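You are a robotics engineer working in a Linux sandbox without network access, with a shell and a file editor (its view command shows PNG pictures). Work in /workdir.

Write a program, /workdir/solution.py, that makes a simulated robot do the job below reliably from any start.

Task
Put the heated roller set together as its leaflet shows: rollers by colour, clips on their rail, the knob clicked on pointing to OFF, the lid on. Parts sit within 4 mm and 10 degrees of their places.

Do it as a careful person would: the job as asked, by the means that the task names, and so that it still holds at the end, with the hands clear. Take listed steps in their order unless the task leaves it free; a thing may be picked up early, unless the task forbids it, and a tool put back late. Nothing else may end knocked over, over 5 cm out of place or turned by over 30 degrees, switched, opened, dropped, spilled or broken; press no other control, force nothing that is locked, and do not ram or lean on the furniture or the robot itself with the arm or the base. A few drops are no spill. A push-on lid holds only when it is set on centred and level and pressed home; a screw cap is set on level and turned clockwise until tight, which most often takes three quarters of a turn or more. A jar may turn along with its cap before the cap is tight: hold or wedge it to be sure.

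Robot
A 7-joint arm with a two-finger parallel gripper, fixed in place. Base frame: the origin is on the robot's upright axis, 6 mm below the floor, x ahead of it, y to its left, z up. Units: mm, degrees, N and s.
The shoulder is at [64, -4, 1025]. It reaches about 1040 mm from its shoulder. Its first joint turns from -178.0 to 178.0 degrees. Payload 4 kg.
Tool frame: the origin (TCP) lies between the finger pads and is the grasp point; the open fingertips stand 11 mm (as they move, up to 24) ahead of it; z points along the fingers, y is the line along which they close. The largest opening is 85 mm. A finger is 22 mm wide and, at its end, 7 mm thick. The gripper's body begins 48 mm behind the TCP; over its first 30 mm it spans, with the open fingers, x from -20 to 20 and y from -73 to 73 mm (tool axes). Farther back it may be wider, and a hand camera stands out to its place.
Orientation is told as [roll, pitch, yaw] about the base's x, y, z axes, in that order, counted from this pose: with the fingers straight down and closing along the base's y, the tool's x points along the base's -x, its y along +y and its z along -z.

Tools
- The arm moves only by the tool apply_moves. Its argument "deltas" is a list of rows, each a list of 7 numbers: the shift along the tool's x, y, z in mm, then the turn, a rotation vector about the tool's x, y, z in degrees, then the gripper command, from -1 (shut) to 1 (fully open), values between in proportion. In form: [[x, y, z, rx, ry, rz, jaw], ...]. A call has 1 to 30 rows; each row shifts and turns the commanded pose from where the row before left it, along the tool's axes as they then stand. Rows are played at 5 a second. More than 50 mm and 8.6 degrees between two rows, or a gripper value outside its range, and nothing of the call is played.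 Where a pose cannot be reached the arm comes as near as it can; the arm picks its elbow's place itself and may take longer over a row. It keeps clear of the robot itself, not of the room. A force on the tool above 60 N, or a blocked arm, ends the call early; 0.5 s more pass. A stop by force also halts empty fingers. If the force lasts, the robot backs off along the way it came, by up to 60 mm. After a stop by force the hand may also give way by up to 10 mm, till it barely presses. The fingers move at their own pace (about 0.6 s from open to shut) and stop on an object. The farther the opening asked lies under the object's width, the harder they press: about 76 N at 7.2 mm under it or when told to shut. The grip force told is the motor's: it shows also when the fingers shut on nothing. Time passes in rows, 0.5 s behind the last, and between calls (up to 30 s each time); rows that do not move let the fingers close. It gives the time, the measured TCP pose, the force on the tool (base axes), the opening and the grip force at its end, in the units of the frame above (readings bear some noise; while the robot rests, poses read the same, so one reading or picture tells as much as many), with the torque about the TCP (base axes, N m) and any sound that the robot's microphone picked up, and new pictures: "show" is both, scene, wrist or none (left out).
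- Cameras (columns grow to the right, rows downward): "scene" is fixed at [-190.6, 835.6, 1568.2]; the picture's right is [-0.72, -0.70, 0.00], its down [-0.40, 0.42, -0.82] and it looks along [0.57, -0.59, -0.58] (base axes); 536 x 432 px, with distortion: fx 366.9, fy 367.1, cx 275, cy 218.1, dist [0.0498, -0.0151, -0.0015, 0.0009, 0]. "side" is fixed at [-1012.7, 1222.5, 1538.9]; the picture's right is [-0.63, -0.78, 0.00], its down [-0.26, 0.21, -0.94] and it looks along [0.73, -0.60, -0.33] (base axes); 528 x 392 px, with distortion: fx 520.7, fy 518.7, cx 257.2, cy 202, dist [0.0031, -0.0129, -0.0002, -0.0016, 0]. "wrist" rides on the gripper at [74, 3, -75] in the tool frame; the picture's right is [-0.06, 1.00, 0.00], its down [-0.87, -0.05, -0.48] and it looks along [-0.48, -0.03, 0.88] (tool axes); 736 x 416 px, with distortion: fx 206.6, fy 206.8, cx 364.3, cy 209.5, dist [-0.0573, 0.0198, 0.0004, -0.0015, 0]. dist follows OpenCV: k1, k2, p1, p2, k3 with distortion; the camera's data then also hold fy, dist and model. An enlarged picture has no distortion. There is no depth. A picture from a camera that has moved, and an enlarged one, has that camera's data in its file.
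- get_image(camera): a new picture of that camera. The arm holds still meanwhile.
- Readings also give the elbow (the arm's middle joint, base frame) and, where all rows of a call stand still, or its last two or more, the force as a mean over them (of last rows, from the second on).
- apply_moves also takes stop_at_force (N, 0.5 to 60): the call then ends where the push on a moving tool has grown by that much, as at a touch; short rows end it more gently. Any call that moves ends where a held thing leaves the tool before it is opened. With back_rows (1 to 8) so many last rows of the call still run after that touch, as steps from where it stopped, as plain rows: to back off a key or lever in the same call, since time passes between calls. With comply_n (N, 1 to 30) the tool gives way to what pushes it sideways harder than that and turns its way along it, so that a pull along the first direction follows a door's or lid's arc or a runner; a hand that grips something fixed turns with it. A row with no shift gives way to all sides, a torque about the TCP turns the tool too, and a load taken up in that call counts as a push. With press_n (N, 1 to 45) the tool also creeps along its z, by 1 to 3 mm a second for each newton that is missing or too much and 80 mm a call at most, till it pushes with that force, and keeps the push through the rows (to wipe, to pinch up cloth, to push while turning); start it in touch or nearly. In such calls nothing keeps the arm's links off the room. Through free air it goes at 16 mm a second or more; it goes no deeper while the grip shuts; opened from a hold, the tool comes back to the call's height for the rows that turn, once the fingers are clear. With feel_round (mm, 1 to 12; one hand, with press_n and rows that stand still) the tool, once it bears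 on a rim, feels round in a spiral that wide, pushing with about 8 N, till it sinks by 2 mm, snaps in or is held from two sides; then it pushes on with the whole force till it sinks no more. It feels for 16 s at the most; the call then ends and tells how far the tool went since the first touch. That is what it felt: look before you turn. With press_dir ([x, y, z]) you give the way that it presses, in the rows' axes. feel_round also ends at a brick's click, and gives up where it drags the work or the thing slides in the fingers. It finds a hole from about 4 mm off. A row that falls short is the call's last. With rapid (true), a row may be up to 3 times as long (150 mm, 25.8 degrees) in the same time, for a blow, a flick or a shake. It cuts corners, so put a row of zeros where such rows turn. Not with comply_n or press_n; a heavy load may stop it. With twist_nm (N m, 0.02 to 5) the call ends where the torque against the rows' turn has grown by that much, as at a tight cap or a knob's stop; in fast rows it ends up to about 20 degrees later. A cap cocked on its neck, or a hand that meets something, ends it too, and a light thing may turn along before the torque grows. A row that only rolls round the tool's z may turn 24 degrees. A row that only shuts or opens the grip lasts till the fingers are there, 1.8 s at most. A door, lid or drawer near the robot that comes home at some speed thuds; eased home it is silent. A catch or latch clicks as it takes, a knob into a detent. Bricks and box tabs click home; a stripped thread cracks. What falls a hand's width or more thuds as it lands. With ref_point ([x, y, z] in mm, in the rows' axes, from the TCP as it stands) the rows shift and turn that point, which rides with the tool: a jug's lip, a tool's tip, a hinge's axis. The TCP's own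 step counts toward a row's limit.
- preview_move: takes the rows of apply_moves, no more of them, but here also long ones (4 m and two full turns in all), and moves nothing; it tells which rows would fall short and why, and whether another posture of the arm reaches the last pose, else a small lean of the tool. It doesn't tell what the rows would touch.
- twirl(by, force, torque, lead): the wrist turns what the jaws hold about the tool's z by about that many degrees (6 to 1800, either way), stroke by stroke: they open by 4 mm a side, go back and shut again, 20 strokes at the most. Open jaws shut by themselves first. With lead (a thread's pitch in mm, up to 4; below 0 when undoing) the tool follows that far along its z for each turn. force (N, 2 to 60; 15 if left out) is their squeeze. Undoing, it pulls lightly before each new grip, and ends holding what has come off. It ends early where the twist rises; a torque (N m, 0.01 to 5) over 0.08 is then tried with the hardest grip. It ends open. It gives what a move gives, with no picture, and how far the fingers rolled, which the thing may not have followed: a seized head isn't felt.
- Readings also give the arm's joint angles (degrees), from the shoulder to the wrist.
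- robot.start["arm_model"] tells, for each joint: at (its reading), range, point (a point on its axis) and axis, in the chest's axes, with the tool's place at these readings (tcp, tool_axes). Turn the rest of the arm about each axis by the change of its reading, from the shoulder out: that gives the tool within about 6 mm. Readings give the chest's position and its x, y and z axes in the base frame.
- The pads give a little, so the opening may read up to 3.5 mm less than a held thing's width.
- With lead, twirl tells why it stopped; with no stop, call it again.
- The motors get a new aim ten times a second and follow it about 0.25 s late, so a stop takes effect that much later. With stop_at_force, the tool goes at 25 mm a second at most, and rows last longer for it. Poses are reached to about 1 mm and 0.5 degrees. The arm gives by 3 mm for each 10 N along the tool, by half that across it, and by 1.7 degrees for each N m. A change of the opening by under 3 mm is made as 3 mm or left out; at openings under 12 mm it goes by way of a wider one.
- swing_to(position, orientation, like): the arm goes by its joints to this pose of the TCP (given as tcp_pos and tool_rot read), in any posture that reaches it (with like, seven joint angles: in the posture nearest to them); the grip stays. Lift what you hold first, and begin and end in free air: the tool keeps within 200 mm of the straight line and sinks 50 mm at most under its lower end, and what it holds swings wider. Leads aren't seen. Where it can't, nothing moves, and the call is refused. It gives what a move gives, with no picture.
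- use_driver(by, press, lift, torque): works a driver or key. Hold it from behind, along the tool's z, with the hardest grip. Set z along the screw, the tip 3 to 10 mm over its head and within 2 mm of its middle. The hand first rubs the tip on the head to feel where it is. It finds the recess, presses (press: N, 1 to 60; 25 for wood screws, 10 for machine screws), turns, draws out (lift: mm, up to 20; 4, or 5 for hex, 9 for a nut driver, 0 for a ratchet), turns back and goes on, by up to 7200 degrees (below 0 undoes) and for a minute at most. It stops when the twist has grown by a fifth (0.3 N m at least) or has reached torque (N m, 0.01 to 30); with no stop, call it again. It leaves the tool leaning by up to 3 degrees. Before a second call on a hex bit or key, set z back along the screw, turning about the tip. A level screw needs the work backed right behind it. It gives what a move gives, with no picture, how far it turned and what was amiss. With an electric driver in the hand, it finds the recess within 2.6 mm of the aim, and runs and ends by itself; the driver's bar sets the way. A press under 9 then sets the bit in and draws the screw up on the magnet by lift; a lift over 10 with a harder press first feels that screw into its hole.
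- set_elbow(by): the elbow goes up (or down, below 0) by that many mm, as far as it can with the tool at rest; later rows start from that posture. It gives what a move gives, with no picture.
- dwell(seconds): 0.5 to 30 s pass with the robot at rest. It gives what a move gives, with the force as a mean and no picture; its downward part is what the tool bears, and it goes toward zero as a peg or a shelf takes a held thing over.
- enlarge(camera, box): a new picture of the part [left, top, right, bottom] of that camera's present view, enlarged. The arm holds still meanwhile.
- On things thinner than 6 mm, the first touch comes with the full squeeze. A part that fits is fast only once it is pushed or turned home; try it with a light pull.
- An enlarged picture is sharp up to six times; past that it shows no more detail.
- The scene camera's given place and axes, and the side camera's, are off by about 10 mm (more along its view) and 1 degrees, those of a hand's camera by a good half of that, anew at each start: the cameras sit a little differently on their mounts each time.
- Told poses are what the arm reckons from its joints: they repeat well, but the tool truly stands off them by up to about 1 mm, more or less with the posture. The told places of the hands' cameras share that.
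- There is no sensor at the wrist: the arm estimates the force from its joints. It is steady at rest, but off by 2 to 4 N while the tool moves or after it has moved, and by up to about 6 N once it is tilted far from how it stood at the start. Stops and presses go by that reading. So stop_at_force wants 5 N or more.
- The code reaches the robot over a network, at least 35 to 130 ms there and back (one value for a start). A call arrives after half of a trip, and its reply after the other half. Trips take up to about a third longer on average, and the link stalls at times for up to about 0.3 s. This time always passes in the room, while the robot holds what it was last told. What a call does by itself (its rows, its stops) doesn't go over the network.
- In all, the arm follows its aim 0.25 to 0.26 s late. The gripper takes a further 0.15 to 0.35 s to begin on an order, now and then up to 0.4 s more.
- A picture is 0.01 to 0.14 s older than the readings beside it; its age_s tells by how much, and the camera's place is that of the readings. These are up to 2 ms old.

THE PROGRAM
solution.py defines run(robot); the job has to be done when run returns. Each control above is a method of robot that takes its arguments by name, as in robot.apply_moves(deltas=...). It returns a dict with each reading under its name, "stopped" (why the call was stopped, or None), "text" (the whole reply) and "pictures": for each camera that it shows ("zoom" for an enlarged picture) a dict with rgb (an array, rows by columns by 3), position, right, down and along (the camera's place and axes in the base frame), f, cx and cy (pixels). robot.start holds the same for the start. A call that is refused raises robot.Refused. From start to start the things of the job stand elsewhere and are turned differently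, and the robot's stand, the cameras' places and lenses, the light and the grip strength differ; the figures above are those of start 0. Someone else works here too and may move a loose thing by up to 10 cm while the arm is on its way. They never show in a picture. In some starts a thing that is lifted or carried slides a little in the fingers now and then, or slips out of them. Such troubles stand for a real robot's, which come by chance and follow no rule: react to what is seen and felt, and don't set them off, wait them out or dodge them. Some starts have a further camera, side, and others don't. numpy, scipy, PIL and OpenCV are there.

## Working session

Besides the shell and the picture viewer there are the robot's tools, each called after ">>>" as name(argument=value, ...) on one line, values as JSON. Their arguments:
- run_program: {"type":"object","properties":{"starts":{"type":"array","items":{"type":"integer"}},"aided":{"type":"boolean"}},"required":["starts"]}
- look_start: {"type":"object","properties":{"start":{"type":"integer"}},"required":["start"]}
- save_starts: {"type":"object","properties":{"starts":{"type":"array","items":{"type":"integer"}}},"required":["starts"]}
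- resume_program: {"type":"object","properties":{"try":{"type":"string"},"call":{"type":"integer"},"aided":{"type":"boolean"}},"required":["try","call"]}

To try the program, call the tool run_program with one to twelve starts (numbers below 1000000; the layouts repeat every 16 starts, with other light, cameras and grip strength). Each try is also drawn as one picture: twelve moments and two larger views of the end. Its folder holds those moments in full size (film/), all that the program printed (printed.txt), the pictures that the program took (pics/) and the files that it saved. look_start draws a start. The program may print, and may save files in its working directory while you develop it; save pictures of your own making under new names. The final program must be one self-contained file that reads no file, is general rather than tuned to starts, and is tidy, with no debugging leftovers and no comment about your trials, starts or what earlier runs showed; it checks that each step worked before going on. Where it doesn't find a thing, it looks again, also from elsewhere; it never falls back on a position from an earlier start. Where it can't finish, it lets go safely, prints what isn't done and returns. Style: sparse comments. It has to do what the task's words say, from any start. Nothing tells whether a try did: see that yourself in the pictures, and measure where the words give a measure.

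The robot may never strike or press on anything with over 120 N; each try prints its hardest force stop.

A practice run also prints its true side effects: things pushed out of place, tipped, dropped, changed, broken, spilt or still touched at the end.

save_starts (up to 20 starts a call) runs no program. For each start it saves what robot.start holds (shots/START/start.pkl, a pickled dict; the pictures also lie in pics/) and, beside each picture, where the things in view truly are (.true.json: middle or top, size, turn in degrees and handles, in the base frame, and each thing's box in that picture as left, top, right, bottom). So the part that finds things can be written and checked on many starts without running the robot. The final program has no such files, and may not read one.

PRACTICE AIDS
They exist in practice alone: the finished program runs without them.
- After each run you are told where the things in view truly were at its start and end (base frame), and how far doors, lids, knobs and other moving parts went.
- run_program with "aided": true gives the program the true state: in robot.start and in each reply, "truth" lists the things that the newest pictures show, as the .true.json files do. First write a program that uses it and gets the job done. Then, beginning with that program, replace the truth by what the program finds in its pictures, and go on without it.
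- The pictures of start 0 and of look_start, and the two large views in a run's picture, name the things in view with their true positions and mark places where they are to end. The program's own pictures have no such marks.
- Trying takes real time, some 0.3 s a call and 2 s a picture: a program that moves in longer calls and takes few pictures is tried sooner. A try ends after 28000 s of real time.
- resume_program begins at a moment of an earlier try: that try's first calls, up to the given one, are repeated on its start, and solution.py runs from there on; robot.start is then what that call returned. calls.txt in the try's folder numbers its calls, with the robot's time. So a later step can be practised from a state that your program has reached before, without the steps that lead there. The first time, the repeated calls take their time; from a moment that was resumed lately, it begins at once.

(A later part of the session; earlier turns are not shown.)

>>> run_program(starts=[1,2,4,6,8,12,13,15], aided=true)

```text
start 1: the program ran to its end; ended at 50 s after 24 calls; force stops 0; side effects: none; picture: runs/006_start1/film.png
truly, at the start (base frame, mm): roller heater middle [306.0, 455.0, 721.0], turned -48.0 degrees; large hair roller middle [575.0, 325.0, 709.0], turned -116.0 degrees; large hair roller middle [536.0, 161.0, 709.0], turned -94.0 degrees; large hair roller middle [534.0, 224.0, 709.0], turned 96.0 degrees; large hair roller middle [546.0, 387.0, 709.0], turned 94.0 degrees; medium hair roller middle [438.0, 287.0, 709.0], turned -45.0 degrees; medium hair roller middle [611.0, 221.0, 709.0], turned -37.0 degrees; medium hair roller middle [527.0, 297.0, 709.0], turned 92.0 degrees; medium hair roller middle [479.0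, 211.0, 709.0], turned 79.0 degrees; small hair roller middle [588.0, 286.0, 709.0], turned 39.0 degrees; small hair roller middle [453.0, 249.0, 709.0], turned 18.0 degrees; small hair roller middle [502.0, 327.0, 709.0], turned 157.0 degrees; small hair roller middle [572.0, 182.0, 709.0], turned 11.0 degrees; roller clip middle [357.0, 255.0, 702.0], turned 119.0 degrees; roller clip middle [368.0, 214.0, 700.0], turned 114.0 degrees; roller clip middle [412.0, 185.0, 700.0], turned 109.0 degrees
truly, at the end (base frame, mm): roller heater middle [306.0, 455.0, 721.0], turned -48.0 degrees; large hair roller middle [575.0, 325.0, 709.0], turned -116.0 degrees; large hair roller middle [536.0, 161.0, 709.0], turned -94.0 degrees; large hair roller middle [534.0, 224.0, 709.0], turned 96.0 degrees; large hair roller middle [546.0, 387.0, 709.0], turned 94.0 degrees; medium hair roller middle [438.0, 287.0, 709.0], turned -45.0 degrees; medium hair roller middle [611.0, 221.0, 709.0], turned -37.0 degrees; medium hair roller middle [527.0, 297.0, 709.0], turned 92.0 degrees; medium hair roller middle [479.0, 211.0, 709.0], turned 79.0 degrees; small hair roller middle [588.0, 286.0, 709.0], turned 39.0 degrees; small hair roller middle [453.0, 249.0, 709.0], turned 18.0 degrees; small hair roller middle [502.0, 327.0, 709.0], turned 157.0 degrees; small hair roller middle [572.0, 182.0, 709.0], turned 11.0 degrees; roller clip middle [357.0, 255.0, 702.0], turned 119.0 degrees; roller clip middle [368.0, 214.0, 700.0], turned 114.0 degrees; roller clip middle [412.0, 185.0, 700.0], turned 109.0 degrees

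start 2: the program ran to its end; ended at 48 s after 24 calls; force stops 0; side effects: none; picture: runs/006_start2/film.png
truly, at the start (base frame, mm): roller heater middle [279.0, 438.0, 698.0], turned -56.0 degrees; large hair roller middle [502.0, 332.0, 687.0], turned -78.0 degrees; large hair roller middle [455.0, 186.0, 687.0], turned -122.0 degrees; large hair roller middle [500.0, 238.0, 687.0], turned -58.0 degrees; large hair roller middle [467.0, 386.0, 687.0], turned 96.0 degrees; medium hair roller middle [369.0, 307.0, 687.0], turned 168.0 degrees; medium hair roller middle [563.0, 244.0, 687.0], turned -105.0 degrees; medium hair roller middle [474.0, 279.0, 687.0], turned -101.0 degrees; medium hair roller middle [445.0, 236.0, 687.0], turned -5.0 degrees; small hair roller middle [524.0, 274.0, 687.0], turned -142.0 degrees; small hair roller middle [411.0, 249.0, 687.0], turned 108.0 degrees; small hair roller middle [449.0, 349.0, 687.0], turned 9.0 degrees; small hair roller middle [543.0, 201.0, 687.0], turned -172.0 degrees; roller clip middle [307.0, 246.0, 677.0], turned 122.0 degrees; roller clip middle [334.0, 224.0, 679.0], turned 124.0 degrees; roller clip middle [351.0, 169.0, 677.0], turned 128.0 degrees
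truly, at the end (base frame, mm): roller heater middle [279.0, 438.0, 698.0], turned -56.0 degrees; large hair roller middle [502.0, 332.0, 687.0], turned -78.0 degrees; large hair roller middle [455.0, 186.0, 687.0], turned -122.0 degrees; large hair roller middle [500.0, 238.0, 687.0], turned -58.0 degrees; large hair roller middle [467.0, 386.0, 687.0], turned 96.0 degrees; medium hair roller middle [369.0, 307.0, 687.0], turned 168.0 degrees; medium hair roller middle [563.0, 244.0, 687.0], turned -105.0 degrees; medium hair roller middle [474.0, 279.0, 687.0], turned -101.0 degrees; medium hair roller middle [445.0, 236.0, 687.0], turned -5.0 degrees; small hair roller middle [524.0, 274.0, 687.0], turned -142.0 degrees; small hair roller middle [411.0, 249.0, 687.0], turned 108.0 degrees; small hair roller middle [449.0, 349.0, 687.0], turned 9.0 degrees; small hair roller middle [543.0, 201.0, 687.0], turned -172.0 degrees; roller clip middle [307.0, 246.0, 677.0], turned 122.0 degrees; roller clip middle [334.0, 224.0, 679.0], turned 124.0 degrees; roller clip middle [351.0, 169.0, 677.0], turned 128.0 degrees

start 4: the program ran to its end; ended at 46 s after 24 calls; force stops 0; side effects: none; picture: runs/006_start4/film.png
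truly, at the start (base frame, mm): roller heater middle [399.0, 584.0, 769.0], turned -36.0 degrees; large hair roller middle [637.0, 487.0, 757.0], turned 96.0 degrees; large hair roller middle [646.0, 277.0, 757.0], turned 12.0 degrees; large hair roller middle [642.0, 369.0, 757.0], turned 9.0 degrees; large hair roller middle [582.0, 528.0, 757.0], turned -129.0 degrees; medium hair roller middle [518.0, 391.0, 757.0], turned 14.0 degrees; medium hair roller middle [716.0, 391.0, 757.0], turned 155.0 degrees; medium hair roller middle [592.0, 431.0, 757.0], turned -116.0 degrees; medium hair roller middle [622.0, 327.0, 757.0], turned 45.0 degrees; small hair roller middle [677.0, 415.0, 757.0], turned -111.0 degrees; small hair roller middle [572.0, 382.0, 757.0], turned 35.0 degrees; small hair roller middle [542.0, 471.0, 757.0], turned 27.0 degrees; small hair roller middle [684.0, 363.0, 757.0], turned 45.0 degrees; roller clip middle [448.0, 300.0, 747.0], turned 140.0 degrees; roller clip middle [489.0, 270.0, 747.0], turned -52.0 degrees; roller clip middle [524.0, 250.0, 747.0], turned 136.0 degrees
truly, at the end (base frame, mm): roller heater middle [399.0, 584.0, 769.0], turned -36.0 degrees; large hair roller middle [637.0, 487.0, 757.0], turned 96.0 degrees; large hair roller middle [646.0, 277.0, 757.0], turned 12.0 degrees; large hair roller middle [642.0, 369.0, 757.0], turned 9.0 degrees; large hair roller middle [582.0, 528.0, 757.0], turned -129.0 degrees; medium hair roller middle [518.0, 391.0, 757.0], turned 14.0 degrees; medium hair roller middle [716.0, 391.0, 757.0], turned 155.0 degrees; medium hair roller middle [592.0, 431.0, 757.0], turned -116.0 degrees; medium hair roller middle [622.0, 327.0, 757.0], turned 45.0 degrees; small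 hair roller middle [677.0, 415.0, 757.0], turned -111.0 degrees; small hair roller middle [572.0, 382.0, 757.0], turned 35.0 degrees; small hair roller middle [542.0, 471.0, 757.0], turned 27.0 degrees; small hair roller middle [684.0, 363.0, 757.0], turned 45.0 degrees; roller clip middle [448.0, 300.0, 747.0], turned 140.0 degrees; roller clip middle [489.0, 270.0, 747.0], turned -52.0 degrees; roller clip middle [524.0, 250.0, 747.0], turned 136.0 degrees

start 6: the program ran to its end; ended at 49 s after 24 calls; force stops 0; side effects: none; picture: runs/006_start6/film.png
truly, at the start (base frame, mm): roller heater middle [278.0, 555.0, 783.0], turned -37.0 degrees; large hair roller middle [590.0, 468.0, 771.0], turned 60.0 degrees; large hair roller middle [594.0, 290.0, 771.0], turned -20.0 degrees; large hair roller middle [581.0, 396.0, 771.0], turned 72.0 degrees; large hair roller middle [534.0, 508.0, 771.0], turned 8.0 degrees; medium hair roller middle [451.0, 399.0, 771.0], turned -28.0 degrees; medium hair roller middle [665.0, 377.0, 771.0], turned 70.0 degrees; medium hair roller middle [526.0, 451.0, 771.0], turned -52.0 degrees; medium hair roller middle [541.0, 338.0, 771.0], turned 163.0 degrees; small hair roller middle [623.0, 415.0, 771.0], turned -109.0 degrees; small hair roller middle [470.0, 362.0, 771.0], turned 25.0 degrees; small hair roller middle [486.0, 458.0, 771.0], turned -60.0 degrees; small hair roller middle [623.0, 336.0, 771.0], turned 27.0 degrees; roller clip middle [376.0, 357.0, 760.0], turned 140.0 degrees; roller clip middle [409.0, 304.0, 762.0], turned 139.0 degrees; roller clip middle [436.0, 262.0, 760.0], turned 151.0 degrees
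truly, at the end (base frame, mm): roller heater middle [278.0, 555.0, 783.0], turned -37.0 degrees; large hair roller middle [590.0, 468.0, 771.0], turned 60.0 degrees; large hair roller middle [594.0, 290.0, 771.0], turned -20.0 degrees; large hair roller middle [581.0, 396.0, 771.0], turned 72.0 degrees; large hair roller middle [534.0, 508.0, 771.0], turned 8.0 degrees; medium hair roller middle [451.0, 399.0, 771.0], turned -28.0 degrees; medium hair roller middle [665.0, 377.0, 771.0], turned 70.0 degrees; medium hair roller middle [526.0, 451.0, 771.0], turned -52.0 degrees; medium hair roller middle [541.0, 338.0, 771.0], turned 163.0 degrees; small hair roller middle [623.0, 415.0, 771.0], turned -109.0 degrees; small hair roller middle [470.0, 362.0, 771.0], turned 25.0 degrees; small hair roller middle [486.0, 458.0, 771.0], turned -60.0 degrees; small hair roller middle [623.0, 336.0, 771.0], turned 27.0 degrees; roller clip middle [376.0, 357.0, 760.0], turned 140.0 degrees; roller clip middle [409.0, 304.0, 762.0], turned 139.0 degrees; roller clip middle [436.0, 262.0, 760.0], turned 151.0 degrees

start 8: the program ran to its end; ended at 49 s after 24 calls; force stops 0; side effects: none; picture: runs/006_start8/film.png
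truly, at the start (base frame, mm): roller heater middle [144.0, 606.0, 759.0], turned -42.0 degrees; large hair roller middle [383.0, 495.0, 747.0], turned 138.0 degrees; large hair roller middle [391.0, 329.0, 747.0], turned -135.0 degrees; large hair roller middle [382.0, 396.0, 747.0], turned 162.0 degrees; large hair roller middle [320.0, 539.0, 747.0], turned 31.0 degrees; medium hair roller middle [246.0, 462.0, 747.0], turned 93.0 degrees; medium hair roller middle [479.0, 433.0, 747.0], turned -136.0 degrees; medium hair roller middle [353.0, 463.0, 747.0], turned -69.0 degrees; medium hair roller middle [326.0, 357.0, 747.0], turned 173.0 degrees; small hair roller middle [440.0, 450.0, 747.0], turned -8.0 degrees; small hair roller middle [314.0, 407.0, 747.0], turned 53.0 degrees; small hair roller middle [295.0, 498.0, 747.0], turned 136.0 degrees; small hair roller middle [437.0, 372.0, 747.0], turned -117.0 degrees; roller clip middle [203.0, 369.0, 737.0], turned 148.0 degrees; roller clip middle [208.0, 329.0, 737.0], turned 134.0 degrees; roller clip middle [248.0, 301.0, 737.0], turned 151.0 degrees
truly, at the end (base frame, mm): roller heater middle [144.0, 606.0, 759.0], turned -42.0 degrees; large hair roller middle [383.0, 495.0, 747.0], turned 138.0 degrees; large hair roller middle [391.0, 329.0, 747.0], turned -135.0 degrees; large hair roller middle [382.0, 396.0, 747.0], turned 162.0 degrees; large hair roller middle [320.0, 539.0, 747.0], turned 31.0 degrees; medium hair roller middle [246.0, 462.0, 747.0], turned 93.0 degrees; medium hair roller middle [479.0, 433.0, 747.0], turned -136.0 degrees; medium hair roller middle [353.0, 463.0, 747.0], turned -69.0 degrees; medium hair roller middle [326.0, 357.0, 747.0], turned 173.0 degrees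; small hair roller middle [440.0, 450.0, 747.0], turned -8.0 degrees; small hair roller middle [314.0, 407.0, 747.0], turned 53.0 degrees; small hair roller middle [295.0, 498.0, 747.0], turned 136.0 degrees; small hair roller middle [437.0, 372.0, 747.0], turned -117.0 degrees; roller clip middle [203.0, 369.0, 737.0], turned 148.0 degrees; roller clip middle [208.0, 329.0, 737.0], turned 134.0 degrees; roller clip middle [248.0, 301.0, 737.0], turned 151.0 degrees

start 12: the program ran to its end; ended at 47 s after 24 calls; force stops 0; side effects: none; picture: runs/006_start12/film.png
truly, at the start (base frame, mm): roller heater middle [214.0, 638.0, 692.0], turned -18.0 degrees; large hair roller middle [458.0, 579.0, 681.0], turned -179.0 degrees; large hair roller middle [481.0, 392.0, 681.0], turned 31.0 degrees; large hair roller middle [452.0, 505.0, 681.0], turned 165.0 degrees; large hair roller middle [392.0, 602.0, 681.0], turned 71.0 degrees; medium hair roller middle [350.0, 519.0, 681.0], turned 21.0 degrees; medium hair roller middle [542.0, 531.0, 681.0], turned 106.0 degrees; medium hair roller middle [424.0, 545.0, 681.0], turned -73.0 degrees; medium hair roller middle [426.0, 447.0, 681.0], turned -88.0 degrees; small hair roller middle [496.0, 528.0, 681.0], turned 152.0 degrees; small hair roller middle [404.0, 483.0, 681.0], turned -125.0 degrees; small hair roller middle [392.0, 562.0, 681.0], turned 41.0 degrees; small hair roller middle [502.0, 465.0, 681.0], turned 3.0 degrees; roller clip middle [297.0, 416.0, 672.0], turned 138.0 degrees; roller clip middle [339.0, 415.0, 672.0], turned 158.0 degrees; roller clip middle [378.0, 356.0, 672.0], turned 131.0 degrees
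truly, at the end (base frame, mm): roller heater middle [214.0, 638.0, 692.0], turned -18.0 degrees; large hair roller middle [458.0, 579.0, 681.0], turned -179.0 degrees; large hair roller middle [481.0, 392.0, 681.0], turned 31.0 degrees; large hair roller middle [452.0, 505.0, 681.0], turned 165.0 degrees; large hair roller middle [392.0, 602.0, 681.0], turned 71.0 degrees; medium hair roller middle [350.0, 519.0, 681.0], turned 21.0 degrees; medium hair roller middle [542.0, 531.0, 681.0], turned 106.0 degrees; medium hair roller middle [424.0, 545.0, 681.0], turned -73.0 degrees; medium hair roller middle [426.0, 447.0, 681.0], turned -88.0 degrees; small hair roller middle [496.0, 528.0, 681.0], turned 152.0 degrees; small hair roller middle [404.0, 483.0, 681.0], turned -125.0 degrees; small hair roller middle [392.0, 562.0, 681.0], turned 41.0 degrees; small hair roller middle [502.0, 465.0, 681.0], turned 3.0 degrees; roller clip middle [297.0, 416.0, 672.0], turned 138.0 degrees; roller clip middle [339.0, 415.0, 672.0], turned 158.0 degrees; roller clip middle [378.0, 356.0, 672.0], turned 131.0 degrees

start 13: the program ran to its end; ended at 49 s after 24 calls; force stops 0; side effects: none; picture: runs/006_start13/film.png
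truly, at the start (base frame, mm): roller heater middle [121.0, 529.0, 716.0], turned -30.0 degrees; large hair roller middle [379.0, 482.0, 705.0], turned 43.0 degrees; large hair roller middle [446.0, 326.0, 705.0], turned -145.0 degrees; large hair roller middle [397.0, 412.0, 705.0], turned 18.0 degrees; large hair roller middle [314.0, 491.0, 705.0], turned 82.0 degrees; medium hair roller middle [265.0, 417.0, 705.0], turned 147.0 degrees; medium hair roller middle [467.0, 457.0, 705.0], turned 140.0 degrees; medium hair roller middle [351.0, 418.0, 705.0], turned 6.0 degrees; medium hair roller middle [384.0, 348.0, 705.0], turned 47.0 degrees; small hair roller middle [437.0, 486.0, 705.0], turned 62.0 degrees; small hair roller middle [336.0, 376.0, 705.0], turned 152.0 degrees; small hair roller middle [322.0, 447.0, 705.0], turned -116.0 degrees; small hair roller middle [464.0, 382.0, 705.0], turned 139.0 degrees; roller clip middle [248.0, 298.0, 695.0], turned 170.0 degrees; roller clip middle [288.0, 297.0, 697.0], turned 158.0 degrees; roller clip middle [339.0, 261.0, 695.0], turned 150.0 degrees
truly, at the end (base frame, mm): roller heater middle [121.0, 529.0, 716.0], turned -30.0 degrees; large hair roller middle [379.0, 482.0, 705.0], turned 43.0 degrees; large hair roller middle [446.0, 326.0, 705.0], turned -145.0 degrees; large hair roller middle [397.0, 412.0, 705.0], turned 18.0 degrees; large hair roller middle [314.0, 491.0, 705.0], turned 82.0 degrees; medium hair roller middle [265.0, 417.0, 705.0], turned 147.0 degrees; medium hair roller middle [467.0, 457.0, 705.0], turned 140.0 degrees; medium hair roller middle [351.0, 418.0, 705.0], turned 6.0 degrees; medium hair roller middle [384.0, 348.0, 705.0], turned 47.0 degrees; small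 hair roller middle [437.0, 486.0, 705.0], turned 62.0 degrees; small hair roller middle [336.0, 376.0, 705.0], turned 152.0 degrees; small hair roller middle [322.0, 447.0, 705.0], turned -116.0 degrees; small hair roller middle [464.0, 382.0, 705.0], turned 139.0 degrees; roller clip middle [248.0, 298.0, 695.0], turned 170.0 degrees; roller clip middle [288.0, 297.0, 697.0], turned 158.0 degrees; roller clip middle [339.0, 261.0, 695.0], turned 150.0 degrees

start 15: the program ran to its end; ended at 50 s after 24 calls; force stops 0; side effects: none; picture: runs/006_start15/film.png
truly, at the start (base frame, mm): roller heater middle [441.0, 507.0, 737.0], turned -64.0 degrees; large hair roller middle [686.0, 303.0, 726.0], turned -133.0 degrees; large hair roller middle [615.0, 179.0, 726.0], turned -113.0 degrees; large hair roller middle [617.0, 246.0, 726.0], turned 65.0 degrees; large hair roller middle [650.0, 360.0, 726.0], turned 67.0 degrees; medium hair roller middle [524.0, 303.0, 726.0], turned -82.0 degrees; medium hair roller middle [710.0, 196.0, 726.0], turned 95.0 degrees; medium hair roller middle [623.0, 293.0, 726.0], turned 12.0 degrees; medium hair roller middle [565.0, 216.0, 726.0], turned 77.0 degrees; small hair roller middle [712.0, 246.0, 726.0], turned -137.0 degrees; small hair roller middle [565.0, 275.0, 726.0], turned -51.0 degrees; small hair roller middle [583.0, 323.0, 726.0], turned 57.0 degrees; small hair roller middle [663.0, 182.0, 726.0], turned 35.0 degrees; roller clip middle [446.0, 252.0, 718.0], turned 118.0 degrees; roller clip middle [452.0, 212.0, 716.0], turned 122.0 degrees; roller clip middle [471.0, 172.0, 716.0], turned 103.0 degrees
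truly, at the end (base frame, mm): roller heater middle [441.0, 507.0, 737.0], turned -64.0 degrees; large hair roller middle [686.0, 303.0, 726.0], turned -133.0 degrees; large hair roller middle [615.0, 179.0, 726.0], turned -113.0 degrees; large hair roller middle [617.0, 246.0, 726.0], turned 65.0 degrees; large hair roller middle [650.0, 360.0, 726.0], turned 67.0 degrees; medium hair roller middle [524.0, 303.0, 726.0], turned -82.0 degrees; medium hair roller middle [710.0, 196.0, 726.0], turned 95.0 degrees; medium hair roller middle [623.0, 293.0, 726.0], turned 12.0 degrees; medium hair roller middle [565.0, 216.0, 726.0], turned 77.0 degrees; small hair roller middle [712.0, 246.0, 726.0], turned -137.0 degrees; small hair roller middle [565.0, 275.0, 726.0], turned -51.0 degrees; small hair roller middle [583.0, 323.0, 726.0], turned 57.0 degrees; small hair roller middle [663.0, 182.0, 726.0], turned 35.0 degrees; roller clip middle [446.0, 252.0, 718.0], turned 118.0 degrees; roller clip middle [452.0, 212.0, 716.0], turned 122.0 degrees; roller clip middle [471.0, 172.0, 716.0], turned 103.0 degrees
```

```bash
cd /workdir && cat src/a_geometry.py src/b_models.py
```

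```text
"""Puts the heated roller set together: rollers by colour, clips, knob, lid.

Every thing is found by fitting the edges of a small 3D model to pictures of the hand camera.
The heater's rings serve to calibrate that camera and to measure the size of the set.
"""
from collections import namedtuple

import cv2
import numpy as np
from numpy.linalg import inv, norm
from scipy import ndimage
from scipy.optimize import least_squares
from scipy.spatial import ConvexHull
from scipy.spatial.transform import Rotation


class Trouble(Exception):
    """A step did not work."""


class Dropped(Trouble):
    """The held part has left the fingers."""


# ---------------------------------------------------------------- poses (4 x 4, mm, degrees)

def frame(axes, origin=(0, 0, 0)):
    pose = np.eye(4)
    pose[:3, :3], pose[:3, 3] = axes, origin
    return pose


def shift(x=0.0, y=0.0, z=0.0):
    return frame(np.eye(3), (x, y, z))


def turn(x=0.0, y=0.0, z=0.0):
    return frame(cv2.Rodrigues(np.radians([x, y, z]))[0])


def carry(pose, points):
    return np.asarray(points, float) @ pose[:3, :3].T + pose[:3, 3]


def turn_vector(pose):
    return Rotation.from_matrix(pose[:3, :3]).as_rotvec(degrees=True)


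def bearing(vector):
    return float(np.degrees(np.arctan2(vector[1], vector[0])))


def wrap(angle, period=360):
    return (angle + period / 2) % period - period / 2


def unit(vectors):
    return vectors / np.maximum(norm(vectors, axis=-1, keepdims=True), 1e-9)


def tilt(pose):
    return float(np.degrees(np.arccos(np.clip(pose[2, 2], -1, 1))))


def grid(span, step, axes=((1, 0, 0), (0, 1, 0))):
    ticks = np.arange(-round(span / step), round(span / step) + 1) * step
    return np.stack(np.meshgrid(*[ticks] * len(axes)), -1).reshape(-1, len(axes)) @ np.array(axes, float)


DOWN = frame(np.diag([-1.0, 1.0, -1.0]))


def hand_pose(position, yaw, lean=0.0):
    return shift(*position) @ turn(z=yaw) @ turn(y=lean) @ DOWN


# ---------------------------------------------------------------- models, at the set's nominal size

# A cue weighs log R, G, B so that the inside of an outline scores higher than the outside.
LIGHT = (1 / 3, 1 / 3, 1 / 3)
DARK = (-1 / 3, -1 / 3, -1 / 3)
EITHER = (0.0, 0.0, 0.0)

Row = namedtuple('Row', 'name cue hue y radius slot')
ROWS = (Row('purple roller', (0.2, -1.0, 0.8), 60, 52, 18.0, (12.0, 4.5)),
        Row('pink roller', (0.5, -1.0, 0.5), 28, 0, 14.5, (9.0, 4.0)),
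        Row('teal roller', (-1.0, 0.5, 0.5), 182, -44, 11.5, (7.0, 3.5)))
POST_X = (-84, -28, 28, 84)
BAY_X = (-85, -51, -17, 17, 51, 85)
RAIL_Y, DECK_Y, SHAFT = -80, -9.25, (70, -125)
POST_Z, RAIL_Z, SHAFT_Z, PANEL_Z, TRAY_Z, TABLE_Z = 47, 20, 2, -8.5, -42.2, -46.7
ROLLER_HEIGHT, CLIP_HEIGHT, KNOB_HEIGHT, KNOB_RADIUS, LID_HEIGHT, HANDLE_TOP = 59.7, 39, 16, 13.5, 74, 98


def circle(x, y, z, radius, corners=48):
    angles = np.arange(corners) * 2 * np.pi / corners
    return np.stack([x + radius * np.cos(angles), y + radius * np.sin(angles), np.full(corners, z)], 1)


def cylinder(x, y, radius, low, high):
    return np.vstack([circle(x, y, low, radius), circle(x, y, high, radius)])


def rectangle(x, y, z, a, b):
    return np.array([[x - a, y - b, z], [x + a, y - b, z], [x + a, y + b, z], [x - a, y + b, z]], float)


def cuboid(x, y, a, b, low, high, rounding=0.0):
    a, b = a - rounding, b - rounding
    return np.vstack([rectangle(x, y, low + rounding / 2, a, b), rectangle(x, y, high - rounding, a, b)])


class Shape:
    """A convex hull with rounded edges. With a cue its outline is sought; if opaque it hides others."""

    def __init__(self, points, cue=None, rounding=0.0, opaque=True):
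        self.points, self.cue, self.rounding, self.opaque = points, cue, rounding, opaque
        self.middle = points.mean(0)
        self.extent = norm(points - self.middle, axis=1).max() + rounding
        if opaque:
            self.planes = np.unique(ConvexHull(points).equations.round(5), axis=0)

    def hides(self, eye, points):
        lengths = norm(points - eye, axis=1)
        rays = (points - eye) / lengths[:, None]
        offset = self.middle - eye
        hidden = offset @ offset - (rays @ offset) ** 2 < self.extent ** 2
        if hidden.any():
            slopes = rays[hidden] @ self.planes[:, :3].T + 1e-12
            crossing = (self.rounding - self.planes[:, :3] @ eye - self.planes[:, 3]) / slopes
            enter = np.where(slopes < 0, crossing, 0).max(1)
            leave = np.where(slopes > 0, crossing, np.inf).min(1)
            hidden[hidden] = enter < np.minimum(leave, lengths[hidden] - 1.2)
        return hidden


def scaled(shapes, size):
    return [Shape(s.points * size, s.cue, s.rounding * size, s.opaque) for s in shapes]


def heater_shapes():
    shapes = [Shape(cuboid(0, DECK_Y, 113.3, 88.6, PANEL_Z, 0, 1.2), DARK, 1.2, opaque=False),
              Shape(cuboid(0, RAIL_Y, 103.9, 2.45, 0, RAIL_Z - 0.3, 0.8), LIGHT, 0.8),
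              Shape(cylinder(18, SHAFT[1], 2.8, PANEL_Z, PANEL_Z + 1.2), DARK, opaque=False)]
    shapes += [Shape(cuboid(34 * i, RAIL_Y, 3.85, 5, 0, 11.8, 0.8), LIGHT, 0.8) for i in range(-3, 4)]
    for row in ROWS:
        a, b = row.slot[0] - 0.6, row.slot[1] - 0.5
        for x in POST_X:
            tip = rectangle(x, row.y, POST_Z - 0.2, a - 1.75, b - 1.75)
            shapes += [Shape(circle(x, row.y, 0, row.radius + 1.5), row.cue, opaque=False),
                       Shape(circle(x, row.y, 0, row.radius - 2.15), tuple(-c for c in row.cue), opaque=False),
                       Shape(np.vstack([cuboid(x, row.y, a, b, 0, POST_Z - 5.4), tip])),
                       Shape(tip, LIGHT, opaque=False)]
    return shapes


def roller_shapes(row):
    radius, top = row.radius - 0.1, ROLLER_HEIGHT
    return [Shape(cylinder(0, 0, radius, top - 3.5, top), row.cue),
            Shape(cylinder(0, 0, radius, 0, 3.5), row.cue),
            Shape(cylinder(0, 0, radius - 1.35, 1, top - 1), row.cue),
            Shape(rectangle(0, 0, top, row.slot[0] - 0.1, row.slot[1] - 0.1), DARK, opaque=False),
            Shape(rectangle(0, 0, 0, row.slot[0] - 0.1, row.slot[1] - 0.1), DARK, opaque=False)]


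def clip_shapes(cue):
    shapes = [Shape(cuboid(0, 0, 11.1, 6.2, 18.3, 21.8, 0.7), cue, 0.7)]
    for side in (-1, 1):
        wing = [rectangle(0, side * y, z, 8.2, 0.45) for y, z in ((4.7, 21.8), (7.05, CLIP_HEIGHT - 0.9))]
        shapes += [Shape(np.vstack(wing), cue, 0.9), Shape(cuboid(0, side * 4.8, 11.1, 1.6, 0, 19, 0.3), cue, 0.3)]
    return shapes


def knob_shapes():
    body = np.vstack([cylinder(0, 0, KNOB_RADIUS, 0, KNOB_HEIGHT - 1), circle(0, 0, KNOB_HEIGHT, KNOB_RADIUS - 1)])
    return [Shape(body, DARK), Shape(cuboid(7.9, 0, 5.2, 1.2, KNOB_HEIGHT, KNOB_HEIGHT + 0.6), LIGHT, opaque=False)]


def lid_shapes():
    return [Shape(cuboid(0, 0, 118.3, 93.2, 0, LID_HEIGHT), DARK, opaque=False),
            Shape(cuboid(0, 0, 34.2, 8.6, LID_HEIGHT, HANDLE_TOP, 3), EITHER, 3)]


def fingertip(opening):
    """How far the fingertips stand ahead of the TCP."""
    return float(np.sqrt(57.15 ** 2 - (opening / 2 - 5.4) ** 2)) - 33.0


def finger_sections(opening):
    """Cross sections of the fingers, from the tip back: pad, its backing, linkage."""
    tip = fingertip(opening)
    pieces = (((0, 11, 7), (38, 11, 7)), ((4, 7, 8), (9, 7, 14.5), (33, 7, 14.5)), ((33, 9, 14.5), (52, 14, 31), (70, 19, 34)))
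    return [[rectangle(0, side * (opening + thick) / 2, tip - back, half, thick / 2) for back, half, thick in piece]
            for side in (-1, 1) for piece in pieces]


def finger_shapes(opening):
    return [Shape(np.vstack(piece), rounding=0.3) for piece in finger_sections(opening)]
```

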